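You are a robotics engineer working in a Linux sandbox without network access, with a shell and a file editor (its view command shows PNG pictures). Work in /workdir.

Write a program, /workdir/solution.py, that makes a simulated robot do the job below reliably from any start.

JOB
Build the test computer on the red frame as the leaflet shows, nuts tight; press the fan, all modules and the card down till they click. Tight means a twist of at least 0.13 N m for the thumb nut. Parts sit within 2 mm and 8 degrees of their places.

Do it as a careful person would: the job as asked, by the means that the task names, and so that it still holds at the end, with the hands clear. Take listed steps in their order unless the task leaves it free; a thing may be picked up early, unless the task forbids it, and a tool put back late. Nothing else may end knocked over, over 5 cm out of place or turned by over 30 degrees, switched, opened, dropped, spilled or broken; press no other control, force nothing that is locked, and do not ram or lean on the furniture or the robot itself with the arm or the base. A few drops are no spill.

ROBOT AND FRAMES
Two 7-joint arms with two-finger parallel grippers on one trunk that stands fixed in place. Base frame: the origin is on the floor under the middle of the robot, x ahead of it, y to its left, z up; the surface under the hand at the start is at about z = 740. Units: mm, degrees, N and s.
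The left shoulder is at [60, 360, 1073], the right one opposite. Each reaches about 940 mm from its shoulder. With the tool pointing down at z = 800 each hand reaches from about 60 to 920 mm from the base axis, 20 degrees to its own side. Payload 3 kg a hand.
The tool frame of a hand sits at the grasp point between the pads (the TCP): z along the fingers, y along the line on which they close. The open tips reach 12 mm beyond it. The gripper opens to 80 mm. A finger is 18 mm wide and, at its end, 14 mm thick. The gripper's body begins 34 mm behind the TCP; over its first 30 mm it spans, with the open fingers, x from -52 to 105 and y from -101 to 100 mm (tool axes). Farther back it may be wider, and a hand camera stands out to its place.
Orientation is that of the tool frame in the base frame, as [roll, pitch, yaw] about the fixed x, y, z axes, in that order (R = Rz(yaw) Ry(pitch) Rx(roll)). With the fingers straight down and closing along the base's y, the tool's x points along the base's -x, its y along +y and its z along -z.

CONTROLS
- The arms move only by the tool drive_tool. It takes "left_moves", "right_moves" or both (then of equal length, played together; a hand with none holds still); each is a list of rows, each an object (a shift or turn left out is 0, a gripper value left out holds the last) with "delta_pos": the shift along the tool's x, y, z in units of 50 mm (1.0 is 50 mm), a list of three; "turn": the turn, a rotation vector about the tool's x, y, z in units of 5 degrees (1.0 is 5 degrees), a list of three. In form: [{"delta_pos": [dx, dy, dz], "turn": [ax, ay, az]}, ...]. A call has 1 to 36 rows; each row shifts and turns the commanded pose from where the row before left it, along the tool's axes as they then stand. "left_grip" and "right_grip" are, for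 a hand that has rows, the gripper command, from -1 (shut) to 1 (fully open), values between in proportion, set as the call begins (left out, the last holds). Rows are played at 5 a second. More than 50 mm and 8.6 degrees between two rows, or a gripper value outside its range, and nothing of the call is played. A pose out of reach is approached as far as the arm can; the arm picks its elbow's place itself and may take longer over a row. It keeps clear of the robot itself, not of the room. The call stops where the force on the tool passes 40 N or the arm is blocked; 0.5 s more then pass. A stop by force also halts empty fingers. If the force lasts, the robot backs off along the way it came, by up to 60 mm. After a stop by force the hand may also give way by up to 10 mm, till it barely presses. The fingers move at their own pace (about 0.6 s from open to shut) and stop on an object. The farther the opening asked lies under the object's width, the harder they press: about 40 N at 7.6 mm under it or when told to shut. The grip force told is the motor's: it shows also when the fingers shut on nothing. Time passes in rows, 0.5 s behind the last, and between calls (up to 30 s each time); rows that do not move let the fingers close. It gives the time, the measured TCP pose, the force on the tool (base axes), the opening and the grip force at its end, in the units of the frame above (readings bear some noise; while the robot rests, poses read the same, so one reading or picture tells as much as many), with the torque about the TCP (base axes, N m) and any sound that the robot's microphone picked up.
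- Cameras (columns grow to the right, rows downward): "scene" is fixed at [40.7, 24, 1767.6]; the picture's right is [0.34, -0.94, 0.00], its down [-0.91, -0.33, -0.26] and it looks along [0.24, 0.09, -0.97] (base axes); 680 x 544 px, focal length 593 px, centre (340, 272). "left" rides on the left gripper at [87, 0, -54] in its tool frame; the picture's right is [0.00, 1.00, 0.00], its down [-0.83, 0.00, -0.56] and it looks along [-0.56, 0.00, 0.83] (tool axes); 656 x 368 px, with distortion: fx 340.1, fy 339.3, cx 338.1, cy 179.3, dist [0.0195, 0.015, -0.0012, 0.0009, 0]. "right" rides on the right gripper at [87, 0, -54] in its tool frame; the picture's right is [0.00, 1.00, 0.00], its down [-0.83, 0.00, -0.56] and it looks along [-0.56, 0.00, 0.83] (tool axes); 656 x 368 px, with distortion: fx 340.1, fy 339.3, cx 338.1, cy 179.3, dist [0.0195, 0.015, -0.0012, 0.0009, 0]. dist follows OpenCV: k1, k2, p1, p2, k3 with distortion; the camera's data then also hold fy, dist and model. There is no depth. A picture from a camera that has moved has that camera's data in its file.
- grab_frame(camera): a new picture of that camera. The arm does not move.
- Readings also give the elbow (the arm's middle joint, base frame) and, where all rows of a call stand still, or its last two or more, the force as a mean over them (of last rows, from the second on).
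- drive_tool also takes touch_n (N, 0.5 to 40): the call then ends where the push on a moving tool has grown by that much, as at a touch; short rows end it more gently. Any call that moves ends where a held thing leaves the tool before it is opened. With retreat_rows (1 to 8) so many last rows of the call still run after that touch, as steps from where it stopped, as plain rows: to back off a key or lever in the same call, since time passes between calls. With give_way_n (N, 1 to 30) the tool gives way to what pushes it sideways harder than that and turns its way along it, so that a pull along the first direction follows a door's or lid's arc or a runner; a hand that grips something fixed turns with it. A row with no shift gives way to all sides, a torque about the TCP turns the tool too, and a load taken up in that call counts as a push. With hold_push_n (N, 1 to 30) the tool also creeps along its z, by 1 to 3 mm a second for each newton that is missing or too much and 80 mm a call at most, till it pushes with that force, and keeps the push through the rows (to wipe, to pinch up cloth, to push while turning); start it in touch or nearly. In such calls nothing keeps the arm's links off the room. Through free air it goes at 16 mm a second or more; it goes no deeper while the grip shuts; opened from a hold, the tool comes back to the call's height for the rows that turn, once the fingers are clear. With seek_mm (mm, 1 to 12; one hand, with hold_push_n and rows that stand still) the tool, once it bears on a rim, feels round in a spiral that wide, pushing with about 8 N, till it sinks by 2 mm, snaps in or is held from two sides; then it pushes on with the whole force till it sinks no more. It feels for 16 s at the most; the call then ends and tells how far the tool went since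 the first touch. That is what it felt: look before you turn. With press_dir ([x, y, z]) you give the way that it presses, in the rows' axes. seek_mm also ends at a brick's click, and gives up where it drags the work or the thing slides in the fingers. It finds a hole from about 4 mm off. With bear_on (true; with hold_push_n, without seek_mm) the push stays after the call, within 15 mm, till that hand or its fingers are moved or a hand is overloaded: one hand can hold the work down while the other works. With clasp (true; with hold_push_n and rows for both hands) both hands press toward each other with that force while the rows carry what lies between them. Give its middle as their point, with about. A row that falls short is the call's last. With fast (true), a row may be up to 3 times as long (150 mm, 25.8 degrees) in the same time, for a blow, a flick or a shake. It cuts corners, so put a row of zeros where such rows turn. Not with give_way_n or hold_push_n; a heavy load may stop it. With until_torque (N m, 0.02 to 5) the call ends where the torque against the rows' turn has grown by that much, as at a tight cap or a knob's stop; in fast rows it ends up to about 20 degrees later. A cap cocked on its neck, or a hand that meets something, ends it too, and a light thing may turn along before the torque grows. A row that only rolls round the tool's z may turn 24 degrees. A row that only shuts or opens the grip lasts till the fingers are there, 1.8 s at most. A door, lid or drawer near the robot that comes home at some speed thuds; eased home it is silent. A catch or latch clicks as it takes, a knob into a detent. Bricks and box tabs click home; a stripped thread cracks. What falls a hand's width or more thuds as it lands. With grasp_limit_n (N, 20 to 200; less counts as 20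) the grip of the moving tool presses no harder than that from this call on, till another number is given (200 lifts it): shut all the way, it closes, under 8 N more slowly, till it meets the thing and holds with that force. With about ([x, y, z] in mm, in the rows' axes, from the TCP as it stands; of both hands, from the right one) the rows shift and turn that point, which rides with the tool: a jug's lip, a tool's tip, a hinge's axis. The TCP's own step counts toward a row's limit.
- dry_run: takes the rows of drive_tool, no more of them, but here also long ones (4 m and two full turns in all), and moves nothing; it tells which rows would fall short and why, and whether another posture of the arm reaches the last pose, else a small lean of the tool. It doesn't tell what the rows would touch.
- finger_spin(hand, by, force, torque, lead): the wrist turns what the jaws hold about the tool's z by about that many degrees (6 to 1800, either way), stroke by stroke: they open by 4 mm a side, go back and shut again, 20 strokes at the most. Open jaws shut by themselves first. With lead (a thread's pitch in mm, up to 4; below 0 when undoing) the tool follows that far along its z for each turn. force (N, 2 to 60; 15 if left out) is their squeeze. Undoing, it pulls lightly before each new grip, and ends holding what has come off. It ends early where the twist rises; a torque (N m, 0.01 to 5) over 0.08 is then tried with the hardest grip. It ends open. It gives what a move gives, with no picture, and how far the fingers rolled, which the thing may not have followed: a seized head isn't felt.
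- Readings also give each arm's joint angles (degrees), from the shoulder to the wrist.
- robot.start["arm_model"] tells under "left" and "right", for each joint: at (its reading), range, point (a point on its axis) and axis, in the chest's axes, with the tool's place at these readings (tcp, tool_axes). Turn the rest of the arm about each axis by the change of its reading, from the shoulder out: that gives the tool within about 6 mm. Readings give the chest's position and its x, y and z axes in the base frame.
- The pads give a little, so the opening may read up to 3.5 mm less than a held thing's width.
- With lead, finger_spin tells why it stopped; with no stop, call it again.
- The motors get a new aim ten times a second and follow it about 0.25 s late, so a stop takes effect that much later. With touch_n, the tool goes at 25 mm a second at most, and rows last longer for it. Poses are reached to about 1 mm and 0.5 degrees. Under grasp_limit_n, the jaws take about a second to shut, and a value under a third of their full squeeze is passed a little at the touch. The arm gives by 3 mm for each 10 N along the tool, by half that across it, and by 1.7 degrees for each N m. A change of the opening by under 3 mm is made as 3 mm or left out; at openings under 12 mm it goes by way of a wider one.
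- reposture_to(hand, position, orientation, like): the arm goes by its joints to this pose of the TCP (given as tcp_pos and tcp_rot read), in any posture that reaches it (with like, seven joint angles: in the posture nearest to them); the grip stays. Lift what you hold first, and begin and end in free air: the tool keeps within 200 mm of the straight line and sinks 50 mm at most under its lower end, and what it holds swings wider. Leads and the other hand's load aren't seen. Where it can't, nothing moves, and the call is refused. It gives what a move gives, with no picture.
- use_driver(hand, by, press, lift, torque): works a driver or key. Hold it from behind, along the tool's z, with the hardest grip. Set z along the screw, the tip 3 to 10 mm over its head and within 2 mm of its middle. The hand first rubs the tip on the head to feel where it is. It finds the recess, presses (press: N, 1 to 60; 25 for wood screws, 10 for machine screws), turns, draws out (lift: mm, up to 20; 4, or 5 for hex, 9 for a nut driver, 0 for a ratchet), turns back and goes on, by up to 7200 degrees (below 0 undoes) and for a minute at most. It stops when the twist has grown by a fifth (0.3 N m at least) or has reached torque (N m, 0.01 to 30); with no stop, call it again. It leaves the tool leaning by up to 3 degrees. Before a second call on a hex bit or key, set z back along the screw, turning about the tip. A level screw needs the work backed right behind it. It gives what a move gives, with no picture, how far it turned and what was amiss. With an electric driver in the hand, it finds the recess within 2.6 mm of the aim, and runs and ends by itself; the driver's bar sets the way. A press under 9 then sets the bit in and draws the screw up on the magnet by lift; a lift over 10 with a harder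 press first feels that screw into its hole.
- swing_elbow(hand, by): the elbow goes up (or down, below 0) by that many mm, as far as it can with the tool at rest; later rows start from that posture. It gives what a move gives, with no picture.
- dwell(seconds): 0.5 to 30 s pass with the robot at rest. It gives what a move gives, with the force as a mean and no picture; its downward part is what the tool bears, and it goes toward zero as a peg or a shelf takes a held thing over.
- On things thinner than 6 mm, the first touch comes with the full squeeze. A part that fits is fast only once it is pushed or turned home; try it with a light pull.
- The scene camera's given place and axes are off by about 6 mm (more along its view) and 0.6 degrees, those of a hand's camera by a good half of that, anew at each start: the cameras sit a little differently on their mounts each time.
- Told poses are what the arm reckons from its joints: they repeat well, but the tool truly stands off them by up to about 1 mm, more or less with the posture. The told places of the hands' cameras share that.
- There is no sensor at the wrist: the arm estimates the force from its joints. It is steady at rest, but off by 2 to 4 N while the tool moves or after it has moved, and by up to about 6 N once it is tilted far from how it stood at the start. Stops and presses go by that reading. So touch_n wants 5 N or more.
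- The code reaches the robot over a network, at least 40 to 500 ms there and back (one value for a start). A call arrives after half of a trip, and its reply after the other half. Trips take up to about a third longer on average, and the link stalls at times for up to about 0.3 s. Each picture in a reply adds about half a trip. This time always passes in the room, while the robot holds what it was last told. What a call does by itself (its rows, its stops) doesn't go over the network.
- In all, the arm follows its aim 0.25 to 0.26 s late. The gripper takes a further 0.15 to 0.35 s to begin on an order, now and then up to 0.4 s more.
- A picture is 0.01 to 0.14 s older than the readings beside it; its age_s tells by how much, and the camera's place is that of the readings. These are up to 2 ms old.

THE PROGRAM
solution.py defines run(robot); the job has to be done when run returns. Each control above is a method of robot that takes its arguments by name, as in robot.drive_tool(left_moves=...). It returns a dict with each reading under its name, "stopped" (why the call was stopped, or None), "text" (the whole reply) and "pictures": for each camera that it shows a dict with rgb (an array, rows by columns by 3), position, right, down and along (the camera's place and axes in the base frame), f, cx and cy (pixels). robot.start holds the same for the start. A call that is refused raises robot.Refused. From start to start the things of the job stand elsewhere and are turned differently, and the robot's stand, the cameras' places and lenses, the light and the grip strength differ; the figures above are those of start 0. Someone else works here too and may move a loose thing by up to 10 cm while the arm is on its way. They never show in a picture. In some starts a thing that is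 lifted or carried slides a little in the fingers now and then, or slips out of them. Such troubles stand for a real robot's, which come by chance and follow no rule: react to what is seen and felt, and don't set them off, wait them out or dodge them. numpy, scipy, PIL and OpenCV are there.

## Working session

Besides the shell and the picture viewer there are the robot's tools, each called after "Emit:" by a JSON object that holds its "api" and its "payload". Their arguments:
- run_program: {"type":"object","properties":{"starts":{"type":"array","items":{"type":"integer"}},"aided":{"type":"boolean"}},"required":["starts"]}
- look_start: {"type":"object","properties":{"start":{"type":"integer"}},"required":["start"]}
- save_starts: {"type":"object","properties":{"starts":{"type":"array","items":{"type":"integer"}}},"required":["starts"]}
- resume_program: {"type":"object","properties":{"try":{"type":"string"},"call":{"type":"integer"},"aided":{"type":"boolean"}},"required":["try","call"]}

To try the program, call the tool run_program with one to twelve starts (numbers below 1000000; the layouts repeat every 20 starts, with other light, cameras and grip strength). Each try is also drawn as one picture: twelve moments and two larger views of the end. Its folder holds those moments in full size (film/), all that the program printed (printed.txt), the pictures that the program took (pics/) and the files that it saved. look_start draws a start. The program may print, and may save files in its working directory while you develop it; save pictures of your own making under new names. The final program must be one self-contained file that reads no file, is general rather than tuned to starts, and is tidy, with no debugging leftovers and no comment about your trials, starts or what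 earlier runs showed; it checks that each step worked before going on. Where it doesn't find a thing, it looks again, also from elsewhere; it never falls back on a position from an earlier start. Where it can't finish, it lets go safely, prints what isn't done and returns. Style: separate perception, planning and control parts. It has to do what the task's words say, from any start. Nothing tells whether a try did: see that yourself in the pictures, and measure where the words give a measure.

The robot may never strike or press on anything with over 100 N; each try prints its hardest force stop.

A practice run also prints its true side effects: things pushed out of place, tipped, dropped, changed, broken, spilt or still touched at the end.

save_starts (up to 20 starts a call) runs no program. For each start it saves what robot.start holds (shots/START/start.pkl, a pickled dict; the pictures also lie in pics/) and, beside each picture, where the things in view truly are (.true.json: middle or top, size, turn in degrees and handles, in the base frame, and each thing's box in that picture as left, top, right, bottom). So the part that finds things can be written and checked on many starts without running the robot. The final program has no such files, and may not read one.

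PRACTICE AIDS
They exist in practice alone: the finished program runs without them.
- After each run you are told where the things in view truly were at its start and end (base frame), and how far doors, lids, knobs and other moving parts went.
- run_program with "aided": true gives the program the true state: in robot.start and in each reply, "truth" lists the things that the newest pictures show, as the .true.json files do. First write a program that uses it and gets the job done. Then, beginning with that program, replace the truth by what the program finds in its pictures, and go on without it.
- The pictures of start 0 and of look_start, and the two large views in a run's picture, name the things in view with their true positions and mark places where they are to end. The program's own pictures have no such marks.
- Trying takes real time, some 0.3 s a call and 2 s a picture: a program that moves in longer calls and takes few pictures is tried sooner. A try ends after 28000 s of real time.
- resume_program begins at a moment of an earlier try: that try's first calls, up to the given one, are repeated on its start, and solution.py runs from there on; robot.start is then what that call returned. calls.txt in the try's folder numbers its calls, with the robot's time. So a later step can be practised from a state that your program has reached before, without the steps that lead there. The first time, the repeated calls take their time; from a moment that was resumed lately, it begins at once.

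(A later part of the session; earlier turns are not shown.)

```bash
cd /workdir; cat src/35_finding.py src/36_strays.py src/38_tracking.py
```

```text
# ----------------------------------------------------------------------------
# Perception, second part: finding the frame and the parts
# ----------------------------------------------------------------------------

SEEN = 0.3  # the agreement from which a thing counts as seen
SURE = 0.5  # and that from which no better match is sought


def find_frame(shot):
    """The frame, if the shot shows it as a red oblong."""
    guesses = []
    red = (likeness(tint(shot.raw), "red") > 0.5).astype(np.uint8)
    for outline in cv2.findContours(red, cv2.RETR_EXTERNAL, cv2.CHAIN_APPROX_NONE)[0]:
        rays = shot.rays(outline[:, 0])
        points = shot.eye + rays * (FRAME_TOP - shot.eye[2]) / rays[:, 2:]
        middle, sides, angle = cv2.minAreaRect(points[:, :2].astype(np.float32))
        if 210 < max(sides) < 360 and 160 < min(sides) < 280:
            for yaw, off in itertools.product(angle + 90 * (sides[1] > sides[0]) + np.array([0, 180]),
                                              {0, round((max(sides) - 250) / 2), round((250 - max(sides)) / 2)}):
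                frame = Body(FRAME, shift(*middle, FRAME_TOP) @ turn("z", yaw) @ shift(off - 28))
                guesses.append((fit(frame, [shot], np.array([8, 8, 3, 0, 0, 3]), reaches=(14, 4, 2)), frame))
    score, frame = max(guesses, key=lambda guess: guess[0], default=(0, None))
    return frame if score > 0.45 else None


def balance_colours(lens, shots, mat):
    """Sets a camera's colour balance so that the mat is grey."""
    points = apply(mat.pose, [(x, y, -10) for x in range(-300, 360, 6) for y in range(-180, -100, 6)])
    colours = [shot.colours(shot.project(points)[None, shot.shows(points)])[0]
               for shot in shots if shot.shows(points).any()]
    lens.balance = lens.balance * 0.45 / np.median(np.concatenate(colours), 0)


class Scene:
    """Where everything is believed to be."""

    def __init__(self):
        self.frame = self.mat = self.holders = self.leaflet = None
        self.loose, self.built = [], []
        self.missed = []  # parts that were not there at a closer look
        self.stray = None  # the part that went missing last, as it was last known

    def lay_out(self, frame):
        self.frame = frame
        self.mat, self.holders = Body(MAT, frame.pose), Body(HOLDERS, frame.pose)
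        self.leaflet = Body(LEAFLET, frame.pose @ LEAFLET_POSE)

    @property
    def bodies(self):
        return [self.frame, self.holders, *self.built, *self.loose]

    def obstacles(self, *left_out):
        return [body for body in (self.mat, self.leaflet, *self.bodies) if body not in (None, *left_out)]

    def move_computer(self, motion, moved):
        """Lets the frame and all that is built on it follow the one body that was seen to have moved."""
        for body in (self.frame, *self.built):
            if body is not moved:
                body.pose = motion @ body.pose

    def heights(self, points, bodies):
        """How high the bodies reach over and under the points, and their material there."""
        eye = np.r_[points[:, :2].mean(0), 1e6]
        rays = np.c_[points[:, :2], np.full(len(points), FRAME_TOP)] - eye
        depth, what = first_hit(bodies, eye, rays)
        return eye[2] + depth * rays[:, 2], what[:, 3]

    def drop(self, part):
        """How far a part would sink till it rests on the table, the mat or the computer."""
        cloud = part.middle + (part.cloud - part.middle) * (0.5, 0.5, 1)
        return float((cloud[:, 2] - self.heights(cloud, [self.mat, self.frame, *self.built])[0]).min())

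    def nearness(self, points):
        """From 1 where the stray part was last known to be to nearly 0 far from there."""
        return 1 / (1 + (np.linalg.norm((points - self.stray.middle)[..., :2], axis=-1) / 90) ** 3)

    def stand_of(self, part):
        """The pose among the holders in which a part stands, if it does."""
        return next((stand for stand in part.kind.stands
                     if np.linalg.norm(difference(part.pose, self.holders.pose @ stand)) < 9), None)

    def free_stand(self, kind):
        stands = [Part(kind, self.holders.pose @ stand) for stand in kind.stands]
        return min(stands, key=lambda stand: sum(overlap(stand, part) for part in self.loose)).pose

    @property
    def landmark(self):
        """What shows best where the computer is."""
        return next((part for part in self.built if part.kind is BOARDS), self.frame)

    def base(self, step):
        return next((part for part in self.built if part.kind is step.base), self.frame)

    def seat(self, step):
        return self.base(step).pose @ step.seat


class TopView:
    """Shots laid together as if seen from straight above, a millimetre to the cell."""

    def __init__(self, shots, scene):
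        x, y = np.meshgrid(np.arange(-520, 460.0), np.arange(-244, 220.0))
        self.points = apply(scene.mat.pose, np.stack([x, y, np.full_like(x, -2)], -1))
        coarse = self.points[2::4, 2::4].reshape(-1, 3)
        worth = np.array([shot.worth(coarse) for shot in shots])
        best = np.where(worth.max(0) > 0, worth.argmax(0), -1).reshape(-1, x.shape[1] // 4).repeat(4, 0).repeat(4, 1)
        self.colours = np.full(self.points.shape, 0.45, np.float32)
        for number, shot in enumerate(shots):
            self.colours[best == number] = shot.colours(shot.project(self.points))[best == number]
        self.scene, self.tints = scene, tint(self.colours)

    def cue(self, name):
        """From 0 to 1 for each cell, with what the known things account for left out."""
        darkest = self.colours.min(-1)
        if name == "bright":
            cue, materials = np.clip((darkest - 0.3) / 0.6, 0, 1), ("white", "metal", "steel")
        elif name == "dark":
            cue, materials = np.clip((0.4 - self.tints[..., 2]) / 0.2, 0, 1), ("black", "dark", "grey")
        elif name == "hub":
            return self.cue("bright") * np.minimum(2 * cv2.blur(self.cue("dark"), (41, 41)), 1) ** 2
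        elif name == "ribbed":
            cue, materials = np.clip(np.abs(darkest - cv2.blur(darkest, (5, 5))) / 0.1, 0, 1), MATERIAL_NAMES
        else:
            cue, materials = likeness(self.tints, name).astype(np.float32) ** 2, (name,)
        expected = self.scene.heights(self.points[2::4, 2::4].reshape(-1, 3), self.scene.obstacles(self.scene.mat))[1]
        known = np.isin(expected, [MATERIAL_NAMES.index(material) for material in (*materials, "hole")])
        known = cv2.dilate(known.reshape(-1, cue.shape[1] // 4).astype(np.uint8), np.ones((3, 3), np.uint8))
        return np.where(known.repeat(4, 0).repeat(4, 1), np.minimum(cue, np.median(cue)), cue)

    def spots(self, kind, count):
        """The places that stand out from all sides as this kind of part would, each with its strength."""
        cue, step = self.cue(kind.cue), max(kind.spot // 8, 1)
        cue, spot = cv2.blur(cue, (step, step))[::step, ::step], kind.spot // step
        if step > 1:
            cue = np.minimum(2 * cv2.blur(cue, (3, 3)), 1)
        disc = cv2.getStructuringElement(cv2.MORPH_ELLIPSE, (2 * spot + 1,) * 2).astype(np.float32)
        inner = cv2.filter2D(cue, -1, disc / disc.sum())
        beside = np.sort([np.roll(inner, np.round(2.2 * spot * np.array([np.cos(phase), np.sin(phase)])).astype(int), (0, 1))
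                          for phase in np.radians(np.arange(0, 360, 36))], 0)
        response = inner - beside[-4:].mean(0)
        peaks = (response >= cv2.dilate(response, disc.astype(np.uint8))) & (response > 0.04)
        order = np.argsort(-response[peaks])[:count]
        return zip(self.points[::step, ::step][peaks][order], response[peaks][order] / response.max())


def best_shots(shots, point, radius, count=2):
    """The shots that show most of what lies round a point."""
    ring = point + radius * np.array([(0, 0, 0), (1, 0, 0), (-1, 0, 0), (0, 1, 0), (0, -1, 0)])
    worth = np.array([shot.worth(ring) @ shot.shows(ring) * shot.shows(ring).sum() for shot in shots])
    return [shots[i] for i in np.argsort(-worth)[:count] if worth[i] > 0]


def guesses_at(kind, point, eye, scene):
    """A part at rest in each of its stances and yaws, with its middle on the ray from the eye to a point."""
    guesses, slant = [], (point - eye) / (point - eye)[2]
    for orientation in kind.orientations():
        part = Part(kind, placed(orientation, point - apply(orientation, kind.shape.bounds.mean(0))))
        part.pose = shift(*-scene.drop(part) * slant) @ part.pose
        guesses.append(part)
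    return guesses


def best_guess(guesses, shots, others, reach, tries=3):
    """Fits the likeliest guesses, each known to within reach mm, and returns the best with its agreement."""
    shot = shots[0]
    pixels = int(np.clip(reach * shot.focal[0] / np.linalg.norm(guesses[0].middle - shot.eye), 9, 40))
    scores = [Trace(shot, guess, [*others, *shot.riders]).sweep(pixels) for guess in guesses]
    fitted = []
    for i in np.argsort(scores)[::-1][:tries]:
        part = Part(guesses[i].kind, guesses[i].pose)
        small = part.shape.radius < 20
        freedom = np.array([reach, reach, 2, 3, 3, 10] if small else [reach, reach, 5, 8, 8, 8])
        fit(part, shots[:1], freedom * (1, 1, 0.1, 0.1, 0.1, 1), others, (pixels, 6))
        fitted.append((fit(part, shots, freedom, others, (6, 4, 3, 2)), part))
    return max(fitted, key=lambda entry: entry[0])


def level(part, scene):
    """Puts a round part that nearly rests flat exactly so, with its y axis level, and tells whether it rests flat."""
    if not part.kind.round:
        return False
    axis = part.pose[:3, 2] * (-1 if part.kind is SPACERS and part.tilt > 90 else 1)
    tilt = angle_between(axis, UP)
    stance = min((0, 45, 90, 180), key=lambda angle: abs(angle - tilt))
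    yaw = turn("z", bearing(axis if 12 < tilt < 168 else part.pose[:3, 1]) - 90 * (not 12 < tilt < 168))
    flat = Part(part.kind, placed(yaw @ turn("y", stance), part.pose[:3, 3]))
    if abs(tilt - stance) < 12 and abs(scene.drop(flat)) < 3.5:
        part.pose = raised(flat.pose, -scene.drop(flat))
        return True
    part.pose = placed(turn("z", bearing(axis)) @ turn("y", tilt), part.pose[:3, 3])
    return False


def settled(part, scene):
    """The pose into which a part falls that is let go nearly upright, upside down or on its side."""
    axis = part.pose[:3, 2]
    if scene.stand_of(part) is not None:
        return part.pose
    if abs(axis[2]) > 0.7:
        pose = aligning(axis, UP * axis[2]) @ part.pose
    else:
        pose = turn("z", bearing(axis)) @ turn("y", 90) if part.kind.round else part.pose
    pose = placed(pose, part.pose[:3, 3])
    return raised(pose, -scene.drop(Part(part.kind, pose)))


def overlap(a, b):
    """Whether two bodies take up much the same room."""
    return min(a.distance(b.middle[None])[0], b.distance(a.middle[None])[0]) < 1


def evidence(part, shots, others):
    """How well the shots show a part, each by itself, as they may disagree by a millimetre or two."""
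    return np.mean([fit(Part(part.kind, part.pose), [shot], np.array([2, 2, 0.5, 2, 2, 3]), others, (6, 3, 2))
                    for shot in shots])


def accounted_for(part, known):
    """Whether what looks like a part is one that is known already, or something on top of its like."""
    return any(overlap(part, other) or other.kind is part.kind and
               np.linalg.norm((part.middle - other.middle)[:2]) < min(part.shape.radius, 11) + 2 for other in known)


def find_parts(kind, count, shots, view, scene):
    """Up to count parts of a kind that the shots show and that the scene does not hold yet."""
    found, known = [], [*scene.loose, *scene.built]
    strayed = scene.stray is not None and scene.stray.kind is kind
    for stand in kind.stands:
        part = Part(kind, scene.holders.pose @ stand)
        near = best_shots(shots, part.middle, kind.spot, 3)
        if near and not accounted_for(part, known):
            fit(part, near, np.array([2, 2, 1, 2, 2, 2]), scene.bodies, (5, 3, 2))
            part.score = min((1.15 if strayed else 1.7) * evidence(part, near, scene.bodies), 1)
            found.append(part)
    if strayed or sum(part.score > SEEN + 0.25 for part in found) < count:
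        for point, strength in view.spots(kind, 2 * count + 3):
            near = best_shots(shots, point, 0.6 * kind.shape.radius)
            if near:
                part = best_guess(guesses_at(kind, point, near[0].eye, scene), near, scene.bodies, 6 + kind.spot / 4)[1]
                part.score = evidence(part, near, scene.bodies) * (0.7 + 0.3 * strength)
                found.append(part)
    if strayed and not kind.round:
        found += Dragnet(shots, scene).find()
    for part in found:
        part.score *= 0.7 ** sum(other.kind is kind and other.distance(part.cloud).mean() < 1.5 for other in scene.missed)
        part.score *= 0.8 + 0.2 * scene.nearness(part.middle) if strayed else 1
    parts = []
    for part in sorted(found, key=lambda part: -part.score):
        if part.score > (SEEN / 2 if strayed and kind.thin else SEEN) and not accounted_for(part, known + parts):
            level(part, scene)
            if strayed and not kind.round:
                part.shots = best_shots(shots, part.middle, 0.6 * kind.shape.radius)
                part.pose = named_as_before(part, scene.stray.pose, part.shots)
            parts.append(part)
    return parts[:count]
# ----------------------------------------------------------------------------
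# Perception, third part: finding a part that has fallen, whatever its pose
# ----------------------------------------------------------------------------

class Clues:
    """What a shot says for or against each material at half its resolution, beyond what the scene accounts for."""

    def __init__(self, shot, scene):
        self.shot, self.focal, self.half = shot, shot.focal[0] / 2, shot.size // 8 * 2
        u, v = np.meshgrid(*[np.arange(-half, half) / self.focal for half in self.half])
        self.rays = np.stack([u, v, np.ones_like(u)], -1) @ shot.pose[:3, :3].T
        pixels = shot.project(shot.eye + 100 * self.rays)
        tints = tint(shot.colours(pixels))
        bodies = [scene.mat, *scene.bodies, scene.leaflet, *shot.riders]
        self.depth, what = (np.reshape(values, (*self.half[::-1], -1)).repeat(2, 0).repeat(2, 1)
                            for values in first_hit(bodies, shot.eye, self.rays[::2, ::2].reshape(-1, 3)))
        self.points = shot.eye + self.rays * np.minimum(self.depth, 1e4)
        ground = apply(inverse(scene.mat.pose), self.points)[..., :2]
        telling = shot.inside(pixels) & (what[..., 0] <= len(scene.bodies)) & ((ground > TABLE[0]) & (ground < TABLE[1])).all(-1)
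        likes, explained = [likeness(tints, material) for material in MATERIAL_NAMES], np.zeros(u.shape)
        for on_mat, material in itertools.product((False, True), range(len(likes))):
            where, like = ((what[..., 0] == 0) == on_mat) & (what[..., 3] == material), likes[material]
< truncated lines 278-291 >
...terials):
        """How much the shot gains from each of many poses of a part, given by the points of its skin."""
        local = apply(inverse(self.shot.pose), points)
        facing = np.maximum(-(normals * unit(points - self.shot.eye)).sum(-1), 0)
        cells = local[..., :2] * self.focal / np.maximum(local[..., 2:], 1) + self.half + 0.5
        u, v = np.moveaxis(np.clip(cells, 0, 2 * self.half - 1).astype(int), -1, 0)
        materials = np.where((materials == WHITE) & (normals[..., 2] > 0.7), LIT, materials)
        return 4 * (facing * self.gains[materials, v, u] * (local[..., 2] < self.depth[v, u, 0] + 5)).mean(-1)


class Dragnet:
    """Tries thousands of poses of a fallen part wherever the shots show something new, and improves the best."""

    def __init__(self, shots, scene):
        self.scene, self.kind, self.clues = scene, scene.stray.kind, [Clues(shot, scene) for shot in shots]
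        self.random = np.random.default_rng(0)
        self.corner = scene.mat.pose[:2, 3] - (300, 600)
        grid = np.stack(np.meshgrid(np.arange(0, 600, 2.5), np.arange(0, 1200, 2.5), indexing="ij"), -1)
        heights, materials = (values.reshape(grid.shape[:2]) for values in
                              scene.heights(grid.reshape(-1, 2) + self.corner, [scene.mat, *scene.bodies]))
        self.floor = cv2.erode(np.where(materials == HOLE, np.minimum(heights, FRAME_TOP - 10), heights), np.ones((2, 2)))
        self.ground = cv2.dilate(heights, np.ones((3, 3)))

    def over(self, heights, points):
        """How high points lie over a map of heights."""
        cells = np.clip(((points[..., :2] - self.corner) / 2.5 + 0.5).astype(int), 0, np.array(heights.shape) - 1)
        return points[..., 2] - heights[cells[..., 0], cells[..., 1]]

    def worth(self, turns, middles):
        """How well the shots bear poses out, less what it counts against them to cut into things or to hover."""
        points, normals, materials = self.kind.shape.skin
        points, normals = points @ turns.transpose(0, 2, 1) + middles[:, None], normals @ turns.transpose(0, 2, 1)
        return (sum(clues.support(points, normals, materials) for clues in self.clues) / len(self.clues)
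                - np.clip(-self.over(self.floor, points) / 3 - 0.3, 0, 1).mean(1)
                - np.clip(self.over(self.ground, points).min(1) - 2, 0, 30) / 30)

    def cast(self, count):
        """Random turns and middles, each with a point of the part's skin where a shot has that material to spare."""
        points, _, materials = self.kind.shape.skin
        stances = self.random.choice([stance[:3, :3] for stance, _ in self.kind.stances], count)
        tilts = self.random.normal(size=(count, 3)) * (1, 1, 0) * self.random.choice([0, 10, 25, 70], (count, 1))
        turns = (Rotation.from_euler("z", self.random.uniform(0, 360, (count, 1)), degrees=True)
                 * Rotation.from_rotvec(tilts, degrees=True)).as_matrix() @ stances
        middles, anchors = np.zeros((count, 3)), self.random.integers(len(points), size=count)
        for (number, clues), material in itertools.product(enumerate(self.clues), np.unique(materials)):
            rows = np.flatnonzero((np.arange(count) % len(self.clues) == number) & (materials[anchors] == material))
            odds = (np.maximum(cv2.blur(clues.gains[material], (2, 2)), 0.01) ** 3 * self.scene.nearness(clues.points)).ravel()
            cells = self.random.choice(len(odds), len(rows), p=odds / odds.sum())
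            rays, cloud = clues.rays.reshape(-1, 3)[cells], points @ turns[rows].transpose(0, 2, 1)
            middle = clues.points.reshape(-1, 3)[cells] - cloud[np.arange(len(rows)), anchors[rows]]
            for _ in range(2):
                rise = -np.quantile(self.over(self.floor, cloud + middle[:, None]), 0.03, axis=1, keepdims=True)
                middle += rays * rise / np.minimum(rays[:, 2:], -0.3)
            middles[rows] = middle
        return turns, middles

    def catch(self):
        """The likeliest poses, each unlike the others."""
        (turns, middles), shape = self.cast(6000), self.kind.shape
        worth = self.worth(turns, middles)
        for kept, rounds, stride in ((400, 4, 0.16), (120, 8, 0.1), (40, 16, 0.05), (10, 24, 0.025)):
            order = np.argsort(-worth * self.scene.nearness(middles) ** 0.2)
            sorts = np.c_[middles / (4 + shape.radius / 4), 2 * turns[:, 2], 2 * np.abs(turns[:, :2] @ self.kind.along)]
            best = order[np.sort(np.unique(np.round(sorts[order]), axis=0, return_index=True)[1])[:kept]]
            turns, middles, worth, kept = turns[best], middles[best], worth[best], len(best)
            for _ in range(rounds):
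                steps = self.random.normal(size=(5 * kept, 6)) * stride * (self.random.random((5 * kept, 6)) < 0.5)
                tried = (Rotation.from_rotvec(steps[:, 3:]).as_matrix() @ turns.repeat(5, 0),
                         middles.repeat(5, 0) + steps[:, :3] * (10 + shape.radius / 2))
                values = self.worth(*tried)
                rows = values.reshape(kept, 5).argmax(1) + 5 * np.arange(kept)
                better = values[rows] > worth
                turns[better], middles[better], worth[better] = (new[rows[better]] for new in (*tried, values))
        poses = np.tile(np.eye(4), (len(worth), 1, 1))
        poses[:, :3, :3], poses[:, :3, 3] = turns, middles - turns @ shape.bounds.mean(0)
        return poses[worth > 0]

    def find(self):
        """Parts at the likeliest poses, fitted to the edges in the shots and scored by them."""
        found, others = [], self.scene.bodies
        for pose in self.catch():
            part = Part(self.kind, pose)
            near = best_shots([clues.shot for clues in self.clues], part.middle, 0.6 * part.shape.radius, 3)
            if near and not (self.kind is BOARDS and part.tilt > 60):
                fit(part, near, np.array([4, 4, 4, 8, 8, 8]), others, (12, 6, 4, 3, 2))
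                part.score = evidence(part, near, others)
                found.append(part)
        return found


def named_as_before(part, before, shots):
    """Of the poses in which a part looks the same, that which is nearest to the one it had; print tells the drive's top."""
    if part.kind is CELLS:
        return spun_like(part, before)
    pose = part.pose
    if part.kind is DRIVES:
        bands = [apply(pose, [(0, y, z) for y in range(-34, 35) for z in range(low, low + 6)]) for low in (53, 11)]
        top, bottom = (sum(shot.colours(shot.project(band)[None]).mean() for shot in shots) for band in bands)
        if part.tilt > 135 or part.tilt > 45 and bottom > top:
            pose = pose @ shift(z=70) @ turn("y", 180)
    return min((pose @ twin for twin in yaws(part.kind.stances[0][1])),
               key=lambda pose: np.linalg.norm(difference(pose, before)[3:]))
# ----------------------------------------------------------------------------
# Perception, fourth part: following things from near by
# ----------------------------------------------------------------------------

def seen_in(shot, body, others):
    trace = Trace(shot, body, [*others, *shot.riders])
    trace.search(2)
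    return agreement([trace])


def spun_like(part, pose):
    """The pose of a round part or of the cell, turned about its axis to be as near to another pose as can be."""
    if part.kind is CELLS:
        face = part.face * (1 if part.face @ pose[:3, 1] > 0 else -1)
        top = pose[:3, 2] if part.slope < 45 and abs(face @ pose[:3, 2]) < 0.7 else Z if part.slope >= 45 else X
        return frame_from(face, top - face * (face @ top), part.middle) @ shift(z=-10)
    axis = part.pose[:3, 2] * (-1 if part.kind is SPACERS and part.pose[:3, 2] @ pose[:3, 2] < 0 else 1)
    return frame_from(pose[:3, 1], axis, part.pose[:3, 3]) if abs(axis @ pose[:3, 1]) < 0.5 else part.pose


def refit_holders(shot, scene):
    """Corrects the pose of the holders, which show better than the thin parts in them, and so that of these."""
    standing = [(part, scene.stand_of(part)) for part in scene.loose if part.kind.thin]
    fit(scene.holders, [shot], np.array([3, 3, 0.4, 0.05, 0.05, 0.3]), scene.bodies, (14, 6, 3, 2))
    for part, stand in standing:
        if stand is not None:
            part.pose = scene.holders.pose @ stand


def relocate(part, shot, scene, anew=True):
    """Corrects a loose part's pose from a near shot and its earlier ones, and tells whether the shot shows it."""
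    others, start, shots = [body for body in scene.bodies if body is not part], part.pose, [shot, *part.shots[:2]]
    if scene.stand_of(part) is not None and part.kind.thin:
        refit_holders(shot, scene)
        play = 0.3 if part.kind is CELLS else 1.5
        fit(part, [shot], np.array([play, play, 0.2, 1.5, 1.5, 1.5]), others, (5, 3, 2))
    elif scene.stand_of(part) is not None:
        fit(part, shots, np.array([3, 3, 0.4, 0.3, 0.3, 3]), others, (12, 5, 3, 2))
    elif not anew:
        fit(part, shots, np.array([2, 2, 2, 4, 4, 4]), others, (5, 3, 2))
    else:
        score, guess = best_guess([part], shots, others, 10)
        if part.kind.round or score < SURE:
            rival = best_guess(guesses_at(part.kind, part.middle, shot.eye, scene), shots, others, 10, 4)
            guess = rival[1] if rival[0] > score + 0.03 else guess
        part.pose = guess.pose
    if level(part, scene):
        fit(part, shots, np.array([2, 2, 0.2, 0.1, 0.1, 6]), others, (4, 2, 2))
        level(part, scene)
    if part.kind.round or part.kind is CELLS and scene.stand_of(part) is None:
        part.pose = spun_like(part, start)
    part.shots = shots
    doubtful = anew and part.score < SURE
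    return seen_in(shot, part, others) > ((SEEN if part.kind.thin else SURE - 0.08) if doubtful else SEEN / 2)


def pinched(pose, pinch):
    """The pose, in the tool's axes, into which the closing fingers push a part."""
    point, across = apply(pose, pinch.pose[:3, 3]), pose[:3, :3] @ pinch.pose[:3, 1]
    return shift(point[0], 0, point[2]) @ aligning(across, Y * np.sign(across[1])) @ shift(*-point) @ pose


def edge_on(held):
    """Whether the hand's own camera sees only the edge of a held part."""
    return held.kind.thin and abs(held.face[1]) > 0.9


def seek_held(held, shot, gain):
    """Follows a part that has slid or swung in the fingers, where that suits a shot better by this gain."""
    pivot = np.array([0, 0, 6.0])
    guesses = [Part(held.kind, shift(*pivot) @ turn("y", angle) @ shift(*-pivot) @ held.pose)
               for angle in range(-40, 41, 8)]
    scores = [Trace(shot, guess, shot.riders).sweep(36) for guess in guesses]
    for i in np.argsort(scores)[-3:]:
        score = fit(guesses[i], [shot], np.array([6, 0.3, 4, 0.5, 8, 0.5]), reaches=(36, 8, 4, 2))
        if score > seen_in(shot, held, []) + gain:
            held.pose = guesses[i].pose


def refit_held(held, shot):
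    """Corrects a held part's pose by a shot, both in the tool's axes, and tells whether the shot shows it."""
    if fit(held, [shot], np.array([1.2, 0.3, 0.6, 0.5, 2.5, 0.5]), reaches=(6, 3, 2)) < 0.45 and not edge_on(held):
        seek_held(held, shot, 0.08)
    return seen_in(shot, held, []) > SEEN - 0.05


def ends_show(held, shot):
    """Whether the short edges of a part that is seen edge on lie where they should; only they tell of a slide."""
    trace = Trace(shot, held, shot.riders)
    trace.search(2)
    short = np.abs(trace.normal[:, 1]) > 0.8
    return (trace.weight * np.exp(-trace.errors()[0] ** 2))[short].sum() > 0.2 * trace.worth[short].sum()


def refit_base(base, shots, scene):
    """Corrects the pose of the frame or of a part on it, and tells whether the last shot shows it."""
    start = base.pose
    if seen_in(shots[-1], base, scene.bodies) < 0.55:
        others, best = [scene.holders, *scene.loose], (0, None)
        for reaches in ((12, 5, 3, 2), (40, 16, 8, 4, 2)):
            moved = Body(base.shape, start)
            score = fit(moved, shots[-1:], np.array([12, 12, 0.2, 0.1, 0.1, 4]), others, reaches)
            best = max(best, (score, moved.pose), key=lambda entry: entry[0])
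        if best[0] > seen_in(shots[-1], base, others) + 0.1:
            base.pose, shots = best[1], shots[-1:]
            scene.move_computer(base.pose @ inverse(start), base)
    start = base.pose
    fit(base, shots, np.array([1.5, 1.5, 0.4, 0.1, 0.1, 0.7]), scene.bodies, (6, 3, 2))
    scene.move_computer(base.pose @ inverse(start), base)
    return seen_in(shots[-1], base, scene.bodies) > SEEN


def strayed(part, slides, leans=(0,)):
    """Where a part may be that has missed its seat: a thin one slides along its slot and leans in it."""
    along = part.kind.along
    return [Part(part.kind, part.pose @ shift(*slide * along) @ turn(lean * along))
            for slide, lean in (itertools.product(slides, leans) if part.kind.thin else [(0, 0)])]


def sits(part, shot, scene):
    """Whether a shot shows a part in its seat on the computer."""
    found = refit_base(scene.frame if part.kind is BOARDS else scene.landmark, [shot], scene)
    across = abs(unit(apply(inverse(part.pose), shot.eye)) @ part.kind.along) < 0.4
    guesses = strayed(part, (0, 4, -4, 9, -9, 15, -15) if across else (0,))
    others = [body for body in scene.bodies if body is not part]
    scores = [fit(guess, [shot], np.array([0.8, 0.8, 2.5, 2, 2, 2]), others, (6, 4, 2)) - 0.03 * (i > 0)
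              for i, guess in enumerate(guesses)]
    seen = guesses[int(np.argmax(scores))]
    off = (seen.pose - part.pose)[:3, 3]
    return (found and max(scores) > SEEN - 0.05 and np.linalg.norm(off[:2]) < 1.8 and -3.5 < off[2] < 2
            and seen.tilt < part.tilt + 7)


def take_back(part, shots, scene):
    """Counts a part that has missed its seat as loose again, where the shots show it."""
    scene.built.remove(part)
    if shots:
        score, found = best_guess(strayed(part, range(-24, 25, 6), (0, -10, 10)), shots, scene.bodies, 6, 4)
        if score > SURE - 0.05:
            scene.loose.append(found)


def take_stock(shots, scene, held, wanted=None):
    """Brings the loose parts up to date: those that the shots no longer show go, and missing ones are sought.

    A wanted kind is sought first, also in what was taken for something else with some doubt.
    """
    for part in list(scene.loose):
        near = [shot for shot in best_shots(shots, part.middle, part.kind.spot) if shot.shows(part.cloud).mean() > 0.9]
        others = [body for body in scene.bodies if body is not part]
        if near and (part.score < SURE + 0.08 * bool(wanted) or evidence(part, near, others) < SEEN - 0.08):
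            scene.loose.remove(part)
    view = TopView(shots, scene)
    for kind in sorted(KIT, key=lambda kind: kind is not wanted):
        missing = KIT[kind] - sum(part.kind is kind for part in (*scene.loose, *scene.built, *held))
        if missing > 0:
            scene.loose += find_parts(kind, missing, shots, view, scene)
```

```bash
cd /workdir; cat src/26_kinds.py src/56_grasping.py
```

```text
X, Y, Z = np.eye(3)
SHUT = 0.4  # the opening of fingers with nothing between them is less than this


class Pinch:
    """A way to hold a part: a point between the pads, depth mm ahead of the TCP, and the line across them.

    lean is the most that the fingers may lean from the part's z while it is put in (below 0: not for that).
    leeway is how far along each of the part's axes the pads may lie off the point where they must.
    low: the fingertips go down till they touch what the part lies on.  square: they must stand square to the part.
    """

    def __init__(self, point, across, width, depth, lean=30.0, cost=0.0, leeway=(0, 0, 0), low=False, square=False):
        self.pose = frame_from(across, Y if across[2] else -Z, point)
        self.width, self.depth, self.lean, self.cost, self.leeway = width, depth, lean, cost, leeway
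        self.low, self.square = low, square

    def feels_right(self, gap):
        """Whether the fingers' opening suits the pinch, as the pads give a little."""
        return -3.6 < gap - self.width < 1.5 and (gap > SHUT or self.width < 2)


def all_round(width, depth, leeway, asides=(0,)):
    return [Pinch(aside * turn("z", yaw)[:3, 0], turn("z", yaw)[:3, 1], width, depth, 10 if aside else 25,
                  0.6 * (yaw % 30 > 0) + 1.5 * abs(aside), (0, 0, leeway))
            for yaw in range(0, 180, 15) for aside in asides]


def tipped(axis, period, *angles):
    return [(turn(axis, angle), period) for angle in angles]


def yaws(step):
    return [turn("z", yaw) for yaw in range(0, 360, step)]


def cell_spin(angle):
    return shift(z=10) @ turn("y", angle) @ shift(z=-10)


class Kind:
    """A sort of part: how it shows in a picture, how it can stand or lie, and how it can be held.

    cue and spot: what marks it out from above, and the radius of that mark.
    stances: the turns in which it can rest, each with the yaw after which it looks the same again.
    alike: the turns after which it fits its place as before.  stands: its poses in the mat's holders.
    thin: it stands upright only in a slot.
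    """

    def __init__(self, name, shape, cue, spot, stances, pinches, alike=(np.eye(4),), stands=(), thin=False):
        self.name, self.shape, self.cue, self.spot = name, shape, cue, spot
        self.stances, self.pinches, self.alike, self.stands, self.thin = stances, pinches, alike, stands, thin
        self.round = stances[0][1] == 0
        self.along = np.eye(3)[np.diff(shape.bounds, axis=0)[0, :2].argmax()]  # the longer of its level axes
        self.cloud = shape.surface(max(shape.radius / 12, 2.0))

    def orientations(self):
        step = float(np.clip(np.degrees(6 / self.shape.radius), 9, 30))
        return [turn("z", yaw) @ stance for stance, period in self.stances
                for yaw in np.linspace(0, period, max(int(period / step), 1), endpoint=False)]


SPACERS = Kind("spacer", SPACER, "bright", 6, tipped("y", 0, 0) + tipped("y", 180, 90),
               all_round(12, 8.5, 5, (0, 3, -3)) + [Pinch((0, 0, 0), Z, 12, 8.5, -1, 1, (5, 5, 0))], yaws(30))
NUTS = Kind("thumb nut", NUT, "gold", 10, tipped("y", 0, 0, 180) + tipped("y", 360, 45, 90), all_round(20, 10, 2),
            yaws(30))
BOARDS = Kind("board", BOARD, "blue", 80, tipped("y", 360, 0), [Pinch((-10, 9, 3.5), X, 42.5, 10, 16)])
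PROCESSORS = Kind("processor", PROCESSOR, "green", 22, tipped("y", 90, 0),
                  [Pinch((0, 0, 0.9), Y, 38, 10, low=True), Pinch((0, 0, 3.2), Y, 31.4, 10.9, 10, 7)],
                  stands=[shift(-282, -135, -3) @ turn("z", 5)])
CELLS = Kind("clock cell", CELL, "bright", 8, tipped("x", 180, 0) + tipped("x", 0, 90),
             [*[Pinch((x, 0, 16.5), Y, 3.2, 8, 46, abs(x) / 4) for x in (0, 4, -4)], Pinch((0, 0, 19), Y, 3.2, 8, 4, 3),
              Pinch((0, 0, 3), X, 20, 9.5, -1, low=True, square=True)],
             [cell_spin(angle) for angle in range(-45, 46, 15)],
             [shift(353, -10, -10) @ turn("z", 90)], thin=True)
SINKS = Kind("heat sink", SINK, "ribbed", 25, tipped("y", 180, 0), [Pinch((0, 0, 21), Y, 50, 8)], yaws(180))
FANS = Kind("fan", FAN, "hub", 8, tipped("y", 90, 0), [Pinch((0, 0, 7.5), across, 50, 7.5, 16) for across in (X, Y)],
            yaws(90))
MEMORIES = Kind("memory module", MEMORY, "green", 25, tipped("x", 180, 0) + tipped("x", 360, 90),
                [*[Pinch((x, 0, 28), Y, 5.6, 10, 8, abs(x) / 12) for x in (0, 24, -24, 42, -42)],
                 *[Pinch((x, 0, 15.7), Z, 31.5, 8.4, -1, low=True) for x in (-48, 48, -24, 24)]],
                stands=[shift(x, 35, -10) @ turn("z", 90) for x in (208, 254)], thin=True)
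DRIVES = Kind("drive", DRIVE, "dark", 40, tipped("y", 180, 0, 90),
              [Pinch((0, 0, 60), X, 7, 4), *[Pinch((0, y, 60), X, 7, 4, 8, 3) for y in (35, -35)],
               *[Pinch((0, y, 35), Z, 70, 9, -1, low=True) for y in (-35, 35, -15, 15)]],
              stands=[shift(310, 40, -10)], thin=True)
POWERS = Kind("power module", POWER, "gold", 20, tipped("x", 180, 0) + tipped("x", 360, 90),
              [Pinch((0, 0, 28), Y, 10.8, 8, 16), Pinch((0, 0, 13), X, 52, 8, -1)],
              stands=[shift(266, -153, -10)], thin=True)
CARDS = Kind("card", CARD, "red", 32, tipped("x", 360, 0, 90, -90),
             [Pinch((-5, 0, 45), Y, 1.6, 6, 8), Pinch((14, 0, 45), Y, 1.6, 6, 8, 1), Pinch((28, 0, 45), Y, 1.6, 6, 8, 2),
              *[Pinch((-32, y, 45.3), X, 20, 9, -1) for y in (-4.7, 4.7)],
              *[Pinch((-32, y, 40), Z, 16, 9, -1) for y in (-4.7, 4.7)]],
             stands=[shift(253, -87, -10) @ turn("z", yaw) for yaw in (0, 180)], thin=True)

# What is in the kit, large parts first.
KIT = {BOARDS: 1, DRIVES: 1, MEMORIES: 2, CARDS: 1, POWERS: 1, SINKS: 1, FANS: 1, PROCESSORS: 1, CELLS: 1,
       NUTS: 4, SPACERS: 4}


class Part(Body):
    def __init__(self, kind, pose):
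        super().__init__(kind.shape, pose)
        self.kind = kind
        self.score, self.shots = 1.0, []  # how sure it is that the part is there, and the near shots of it

    @property
    def cloud(self):
        return apply(self.pose, self.kind.cloud)

    @property
    def tilt(self):
        return angle_between(self.pose[:3, 2], UP)

    @property
    def face(self):
        """The normal of the part's broadest side."""
        return self.pose[:3, np.diff(self.shape.bounds, axis=0).argmin()]

    @property
    def slope(self):
        """How far the part is from lying on its broadest side."""
        return abs(wrapped(angle_between(self.face, UP), 180))


class Step:
    """One part of the leaflet: its seat on the frame (base None) or on another part, and how it is made fast.

    mouth is the height over the seat at which the part meets its studs, pins or slot.
    """

    def __init__(self, kind, base, seat, mouth, fastening=None):
        self.kind, self.base, self.seat, self.mouth, self.fastening = kind, base, seat, mouth, fastening


STEPS = [
    *[Step(SPACERS, None, shift(x, y, 6), 20) for x, y in HOLES],
    Step(BOARDS, None, shift(z=13.6), 8),
    *[Step(NUTS, BOARDS, shift(x, y, 10), 7.8, "screw") for x, y in HOLES],
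    Step(PROCESSORS, BOARDS, shift(-10, -6, 2.4), 3.3),
    Step(CELLS, BOARDS, shift(-24, -44), 7.4),
    Step(SINKS, BOARDS, shift(-10, -6, 7.4), 9.1),
    Step(FANS, SINKS, shift(z=24), 7, "click"),
    *[Step(MEMORIES, BOARDS, shift(0, y, 1.2), 6.1, "click") for y in (44, 64)],
    Step(DRIVES, None, shift(130), 16),
    Step(CARDS, BOARDS, shift(-15, -72, 0.7), 7.0, "click"),
    Step(POWERS, BOARDS, shift(52, -42, 1.8), 8.2, "click")]
# ----------------------------------------------------------------------------
# Planning, third part: how a part gets from where it lies to its seat
# ----------------------------------------------------------------------------

ON_ITS_SIDE = 12  # the cost of each quarter turn by which a part that is set down still has to be righted


class Grip:
    """A pinch with the tool's pose in the part's axes, which keeps clear of the ground by being lifted."""

    def __init__(self, pinch, pose, cost, lift=0.0):
        self.pinch, self.pose, self.cost, self.lift = pinch, pose, cost, lift
        self.openings = [min(max(pinch.width + spare, 13), WIDEST) for spare in (13, 6)]
        self.release = min(max(pinch.width + 2.5, 12.5), WIDEST)


def grips(part):
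    """The grips from above on a part as it lies, the best first."""
    found, twists = [], [turn("y", tilt) @ turn("z", flip) for tilt in np.arange(-180, 180, 7.5) for flip in (0, 180)]
    for pinch, twist in itertools.product(part.kind.pinches, twists):
        tool = backed(part.pose @ pinch.pose @ twist, pinch.depth)
        if tool[2, 2] < -0.67 and abs(tool[2, 1]) < 0.45:
            lean, upward = lean_of(tool), unit(UP - tool[:3, 1] * tool[2, 1])
            askew = min(angle_between(tool[:3, 2], sense * axis) for axis in part.pose[:3, :3].T for sense in (1, -1))
            leeway = max(lean / 9, askew / 6.5 * part.kind.thin, np.linalg.norm(part.pose[2, :3] * pinch.leeway))
            for lift in np.arange(0, 1.6 + leeway + pinch.low, 1.5) if askew < 4 or not pinch.square else ():
                pose = inverse(part.pose) @ shift(*lift * upward) @ tool
                found.append(Grip(pinch, pose, pinch.cost + 0.4 * lift + (lean / 25) ** 2 + 4 * tool[2, 1] ** 2, lift))
    return sorted(found, key=lambda grip: grip.cost)


def righting(kind, grip):
    """The cost and the tool's pitch for setting a part down as upright as it can be left.

    A round part may be let go while it still leans, as it then tips over by itself.
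    """
    best, hand = (np.inf, None), np.r_[finger_cloud(round(grip.openings[1])), PALM_CLOUD + (0, 0, 3)]
    for pitch in np.arange(-45, 48, 3.75):
        tool = turn("y", pitch) @ DOWN
        part = Part(kind, tool @ inverse(grip.pose))
        quarters = round(part.tilt / 90) if kind.round else int(kind.thin)
        lean = part.slope if kind.thin else abs(part.tilt - 90 * quarters)
        cost = ON_ITS_SIDE * quarters + (lean / 8) ** 2
        if cost < best[0] and lean < (21 if kind.round else 8):
            if apply(tool, hand)[:, 2].min() > part.cloud[:, 2].min() + 0.5:
                best = cost, pitch
    return best


def ways_down(part):
    """The grips with which a part can be set down, each with the cost and the tool's pitch for that."""
    options = [(*righting(part.kind, grip), grip) for grip in grips(part)
               if abs((part.pose @ grip.pose)[2, 1]) < 0.15 or not part.kind.round or abs(part.tilt - 90) > 70]
    return sorted((option for option in options if option[0] < np.inf), key=lambda option: option[0] + option[2].cost)


class Plan:
    """Who takes a part with which grip and opening, and where it is to go.

    It goes to its seat, or else to a pose on the mat (rest), or else to a pose in the air (meeting), where the
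    other hand goes on by a second plan.
    """

    def __init__(self, cost, arm=None, grip=None, opening=None, rest=None, meeting=None, second=None):
        self.cost, self.arm, self.grip, self.opening = cost, arm, grip, opening
        self.rest, self.meeting, self.second = rest, meeting, second


class Planner:
    def __init__(self, navigator):
        self.scene, self.arms, self.strain = navigator.scene, navigator.arms, navigator.strain
        self.failed = []  # arms and tool poses with which a part could not be taken

    @staticmethod
    def crowding(tool, gap, obstacles, least=0.3):
        """From 0 for a hand with room to infinity for one that would touch something."""
        free = hand_room(tool, gap, obstacles)
        return np.inf if free < least else 0.8 * max(2 - free, 0) + 0.1 * max(6 - free, 0)

    def taking(self, arm, part, grip, obstacles=None):
        """The cost of taking a part, and the opening to come with."""
        tool, obstacles = part.pose @ grip.pose, obstacles or self.scene.obstacles(part)
        closing = hand_room(tool, grip.pinch.width, obstacles)
        if closing < 0.2:
            return np.inf, None
        cost = grip.cost + 2 * max(1.5 - closing, 0) + self.strain(arm, tool) + 0.7 * arm.parked
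        for other, pose in self.failed:
            step = difference(tool, pose)
            cost += (np.linalg.norm(step[:3]) < 20) * (3 * (other is arm) + 2 * (np.linalg.norm(step[3:]) < 20))
        if cost < np.inf:
            cost += 0.5 * self.strain(arm, backed(tool, HOVER))
        if cost < np.inf and hand_room(tool, grip.openings[1], [part]) > 0.3:
            crowding, opening = min((self.crowding(tool, opening, obstacles) + extra, opening)
                                    for opening, extra in zip(grip.openings, (0, 0.8)))
            if crowding < np.inf and all(hand_room(backed(tool, back), opening, obstacles) > 1 for back in (25, HOVER)):
                return cost + crowding, opening
        return np.inf, None

    def seating(self, arm, grip, step, start=None, part=None, slack=0):
        """The cost of putting a part in its seat, and the turn in which it goes there."""
        seat, options = self.scene.seat(step), []
        for alike in step.kind.alike:
            tool = seat @ alike @ grip.pose
            lean = angle_between(tool[:3, 2], -seat[:3, 2])
            if lean <= grip.pinch.lean + slack * (grip.pinch.lean > 0):
                twist = 0 if start is None else np.linalg.norm(difference(tool, start)[3:]) / 200
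                options.append(((lean / 12) ** 2 + twist, alike, tool))
        best = np.inf, None
        for cost, alike, tool in sorted(options, key=lambda option: option[0]):
            if cost < best[0]:
                cost += self.strain(arm, tool)
            if cost < best[0] - 0.2:
                cost += self.crowding(tool, grip.pinch.width - 1, self.scene.obstacles(part), -0.5)
            if cost < best[0] - 0.2 and self.strain(arm, raised(tool, HOVER)) < np.inf:
                best = cost, alike
        turning = self.strain(arm, seat @ shift(z=15) @ turn("z", 90) @ DOWN) if step.fastening == "screw" else 0
        return best[0] + turning, best[1]

    def plan(self, part, step):
        """The best way to get a part into its seat, or a step nearer to it."""
        if part.kind is CELLS and part.slope < 45:
            return self.lift_cell(part, step)
        best = self.direct(part, step)
        if best.cost > 12 and part.kind.thin:
            best = min(best, self.hand_over(part, step), key=lambda plan: plan.cost)
        if best.cost > (25 if part.kind.thin else 12):
            best = min(best, self.set_down(part, step), key=lambda plan: plan.cost)
        return best

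    def lift_cell(self, part, step):
        """A lying cell is the same all round, so it is given the spin in which it is best handed over."""
        options, start = [], part.pose
        for angle in range(0, 360, 20):
            part.pose = start @ cell_spin(angle)
            options.append((self.hand_over(part, step, min([plan.cost for plan, _ in options], default=np.inf)), part.pose))
        plan, part.pose = min(options, key=lambda option: option[0].cost)
        return plan

    def direct(self, part, step):
        best = Plan(np.inf)
        usable = [grip for grip in grips(part)
                  if min(lean_of(alike @ grip.pose) for alike in part.kind.alike) <= grip.pinch.lean]
        for tried, grip in enumerate(usable):
            if grip.cost + 0.02 * tried >= best.cost - 0.3:
                break
            for arm in self.arms:
                cost, opening = self.taking(arm, part, grip)
                if cost < best.cost - 0.2:
                    cost += self.seating(arm, grip, step, part.pose @ grip.pose, part)[0]
                    best = min(best, Plan(cost, arm, grip, opening), key=lambda plan: plan.cost)
        return best

    def regrip(self, arm, part):
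        """How to take hold of a part in its seat, to turn it."""
        best, obstacles = Plan(np.inf), self.scene.obstacles(part)
        for grip in grips(part):
            if grip.pinch.cost == 0 and lean_of(grip.pose) <= min(grip.pinch.lean, 8):
                tool, opening = part.pose @ grip.pose, grip.openings[1]
                if hand_room(tool, opening, obstacles) < 0.3:
                    opening = grip.pinch.width + 2.5
                cost = grip.cost + self.strain(arm, tool) + np.linalg.norm(difference(tool, arm.pose)[3:]) / 100
                cost += self.crowding(tool, opening, obstacles, -1.5)
                best = min(best, Plan(cost, arm, grip, opening), key=lambda plan: plan.cost)
        return best

    def pressing(self, arm, part):
        """The best pose for shut fingertips that lie across the top of a part in its seat."""
        obstacles, top = self.scene.obstacles(part), part.pose @ shift(z=part.shape.bounds[1, 2] + TIPS)
        return min((top @ turn("z", yaw) @ DOWN for yaw in (90, -90, 60, -60, 120, -120)),
                   key=lambda tool: self.strain(arm, tool) + self.crowding(tool, 0, obstacles, -1)
                   + np.linalg.norm(difference(tool, arm.pose)[3:]) / 200)

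    def free_places(self, part):
        """Places on the mat with room for a part, the best first."""
        points = apply(self.scene.mat.pose, [(x, y, -10) for x in range(-300, 361, 15) for y in range(-170, 101, 15)])
        obstacles = self.scene.obstacles(part, self.scene.mat)
        size = part.shape.radius if part.kind.round else np.median(np.diff(part.shape.bounds, axis=0)) / 2
        free = np.min([body.distance(points + (0, 0, z)) for body in obstacles for z in (8, 30)], 0) - size
        edge = np.min([points[:, :2] - points[:, :2].min(0), points[:, :2].max(0) - points[:, :2]], (0, 2))
        reach = np.array([np.linalg.norm((points - arm.kinematics.shoulder)[:, :2], axis=1) for arm in self.arms])
        usable = (free > 14) & (edge + 8 > size) & ((reach > 340) & (reach < 680)).any(0)
        order = np.argsort(np.linalg.norm(points - part.middle, axis=1) / 15 - np.minimum(free, 50))
        places = []
        for point in points[order][usable[order]]:
            if len(places) < 8 and all(np.linalg.norm(point - other) > 50 for other in places):
                places.append(point)
        return places

    def resting(self, arm, part, grip, pitch, places, sequel=lambda rest: 0):
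        """The cost of setting a part down, with that of what is to follow, and its pose as it is let go."""
        best, obstacles = (np.inf, None), self.scene.obstacles(part)
        for rank, point in enumerate(places):
            for yaw in yaws(30):
                rest = Part(part.kind, yaw @ turn("y", pitch) @ DOWN @ inverse(grip.pose))
                rest.pose = shift(*point - (*rest.middle[:2], rest.cloud[:, 2].min())) @ rest.pose
                tool = rest.pose @ grip.pose
                cost = 0.3 * rank + self.strain(arm, tool)
                if cost < best[0] - 0.3 and room(rest.cloud, self.scene.obstacles(part, self.scene.mat)) < 6:
                    continue
                if cost < best[0] - 0.3:
                    cost += self.crowding(tool, grip.openings[1], obstacles) + self.strain(arm, raised(tool, HOVER))
                if cost < best[0] - 0.3:
                    best = min(best, (cost + sequel(rest), rest.pose), key=lambda entry: entry[0])
            if best[0] < 0.3 * rank + 3:
                break
        return best

    def way_back(self, arm):
        """A pose in which the held part can be let go."""
        kind, grip = arm.held.kind, arm.grip
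        for pose in [self.scene.free_stand(kind), arm.home] if edge_on(arm.held) else [arm.home]:
            tool = pose @ grip.pose
            if self.strain(arm, tool) + self.crowding(tool, grip.openings[1], self.scene.obstacles(), -1) < np.inf:
                return pose
        part = Part(kind, arm.home)
        return self.resting(arm, part, grip, righting(part.kind, grip)[1] or 0, self.free_places(part))[1]

    def onward(self, part, step, stance):
        """Arms and grips that bring a part on from the way it rests, each with the cost of what follows."""
        if part.kind.thin:
            return [(giver, grip, second.cost) for giver, taker in itertools.permutations(self.arms)
                    for second in self.seconds(taker, part, step) if lean_of(second.grip.pose) < 1
                    for grip in grips(stance)[:16] if self.closeness(grip, second.grip) < 2]
        if stance.tilt > 45:
            return [(arm, grip, 0) for cost, _, grip in ways_down(stance) for arm in self.arms
                    if cost < ON_ITS_SIDE * round(stance.tilt / 90)]
        tops = grips(stance)[:12]
        seatings = [min(self.seating(arm, grip, step, part=part)[0] for grip in tops[:2]) for arm in self.arms]
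        return [(arm, grip, cost) for grip in tops for arm, cost in zip(self.arms, seatings)]

    def sequel(self, part, step):
        """A function that tells how hard it is to go on with a part once it has been set down in some pose."""
        ways = {}

        def cost_after(rest):
            later = Part(part.kind, rest.pose)
            later.pose = settled(later, self.scene)
            stance = tuple(np.round(later.pose[2, :3]))
            if stance not in ways:
                ways[stance] = self.onward(part, step, later)
            for arm, grip, more in ways[stance]:
                cost = more + self.taking(arm, later, grip, self.scene.obstacles(part))[0] - grip.cost
                if cost < 8:
                    return cost / 2
            return np.inf

        return cost_after

    def set_down(self, part, step):
        """A way to put a part on the mat, where it is more upright or easier to reach."""
        best, places, sequel = Plan(np.inf), self.free_places(part), self.sequel(part, step)
        for cost, pitch, grip in ways_down(part) if places else ():
            if 6 + cost + grip.cost >= best.cost - 4:
                break
            for arm in self.arms:
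                taking, opening = self.taking(arm, part, grip)
                if 6 + cost + taking < best.cost - 2:
                    more, rest = self.resting(arm, part, grip, pitch, places, sequel)
                    best = min(best, Plan(6 + cost + taking + more, arm, grip, opening, rest), key=lambda plan: plan.cost)
        return best

    def seconds(self, taker, part, step):
        """Plans for an arm to take a part by its top from the other hand and to seat it, the best first."""
        plans = [Plan(grip.cost + self.seating(taker, grip, step, part=part)[0], taker, grip, grip.openings[0])
                 for grip in grips(Part(part.kind, np.eye(4)))
                 if lean_of(grip.pose) <= grip.pinch.lean and grip.cost < grip.pinch.cost + 0.4]
        return sorted((plan for plan in plans if plan.cost < np.inf), key=lambda plan: plan.cost)

    def hand_over(self, part, step, limit=np.inf):
        """A way for one hand to lift a thin part and for the other to take it by its top, if it costs less than limit."""
        best = Plan(limit)
        for giver, taker in itertools.permutations(self.arms):
            seconds = None
            for grip in grips(part):
                if 8 + grip.cost >= best.cost - 1:
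                    break
                taking, opening = self.taking(giver, part, grip)
                if 8 + taking >= best.cost - 1:
                    continue
                seconds = self.seconds(taker, part, step) if seconds is None else seconds
                for second in seconds:
                    cost = 8 + taking + second.cost
                    if cost < best.cost - 0.5:
                        cost += self.closeness(grip, second.grip)
                    if cost < best.cost - 0.5:
                        more, meeting = self.meeting(giver, grip, taker, second.grip)
                        if cost + more < best.cost:
                            best = Plan(cost + more, giver, grip, opening, meeting=meeting, second=second)
        return best if best.arm else Plan(np.inf)

    @staticmethod
    def closeness(first, second):
        """From 0 for two hands on one part that keep well apart to infinity, also as one comes and the other goes."""
        least = 6
        for coming, going, gap in ((0, 0, first.pinch.width), (20, 0, first.pinch.width), (HOVER, 0, first.pinch.width),
                                   (0, 20, first.openings[1]), (0, HOVER, first.openings[1])):
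            least = min(least, hand_room(backed(second.pose, coming), second.openings[0],
                                         hand_bodies(backed(first.pose, going), gap)))
            if least < 1.5:
                return np.inf
        return 6 - least

    def meeting(self, giver, first, taker, second):
        """The cost of the best pose in the air for a part that both hands hold, each leaning in from its own side."""
        a, b = first.pose[:3, 2], second.pose[:3, 2]
        across = unit(taker.kinematics.shoulder - giver.kinematics.shoulder)
        middle = (giver.kinematics.shoulder + taker.kinematics.shoulder) / 2
        upright = frame_from(across, -UP, (0, 0, 0)) @ inverse(frame_from(a - b, a + b, first.pose[:3, 3]))
        best = np.inf, None
        for ahead, yaw, roll, pitch in itertools.product((400, 330), (0, -25, 25), (0, -18, 18), (0, -25, 25)):
            pose = shift(middle[0] + ahead, middle[1], CARRYING_HEIGHT + 50) @ turn([roll, pitch, yaw]) @ upright
            cost = (abs(yaw) + abs(roll) + abs(pitch)) / 60
            for (arm, grip), back in itertools.product(((giver, first), (taker, second)), (0, 2 * HOVER)):
                if cost < best[0]:
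                    cost += 0.5 * self.strain(arm, backed(pose @ grip.pose, back))
            if cost < best[0] and min(hand_room(pose @ grip.pose, 20, self.scene.obstacles()) for grip in (first, second)) > 7:
                best = cost, pose
        return best
```

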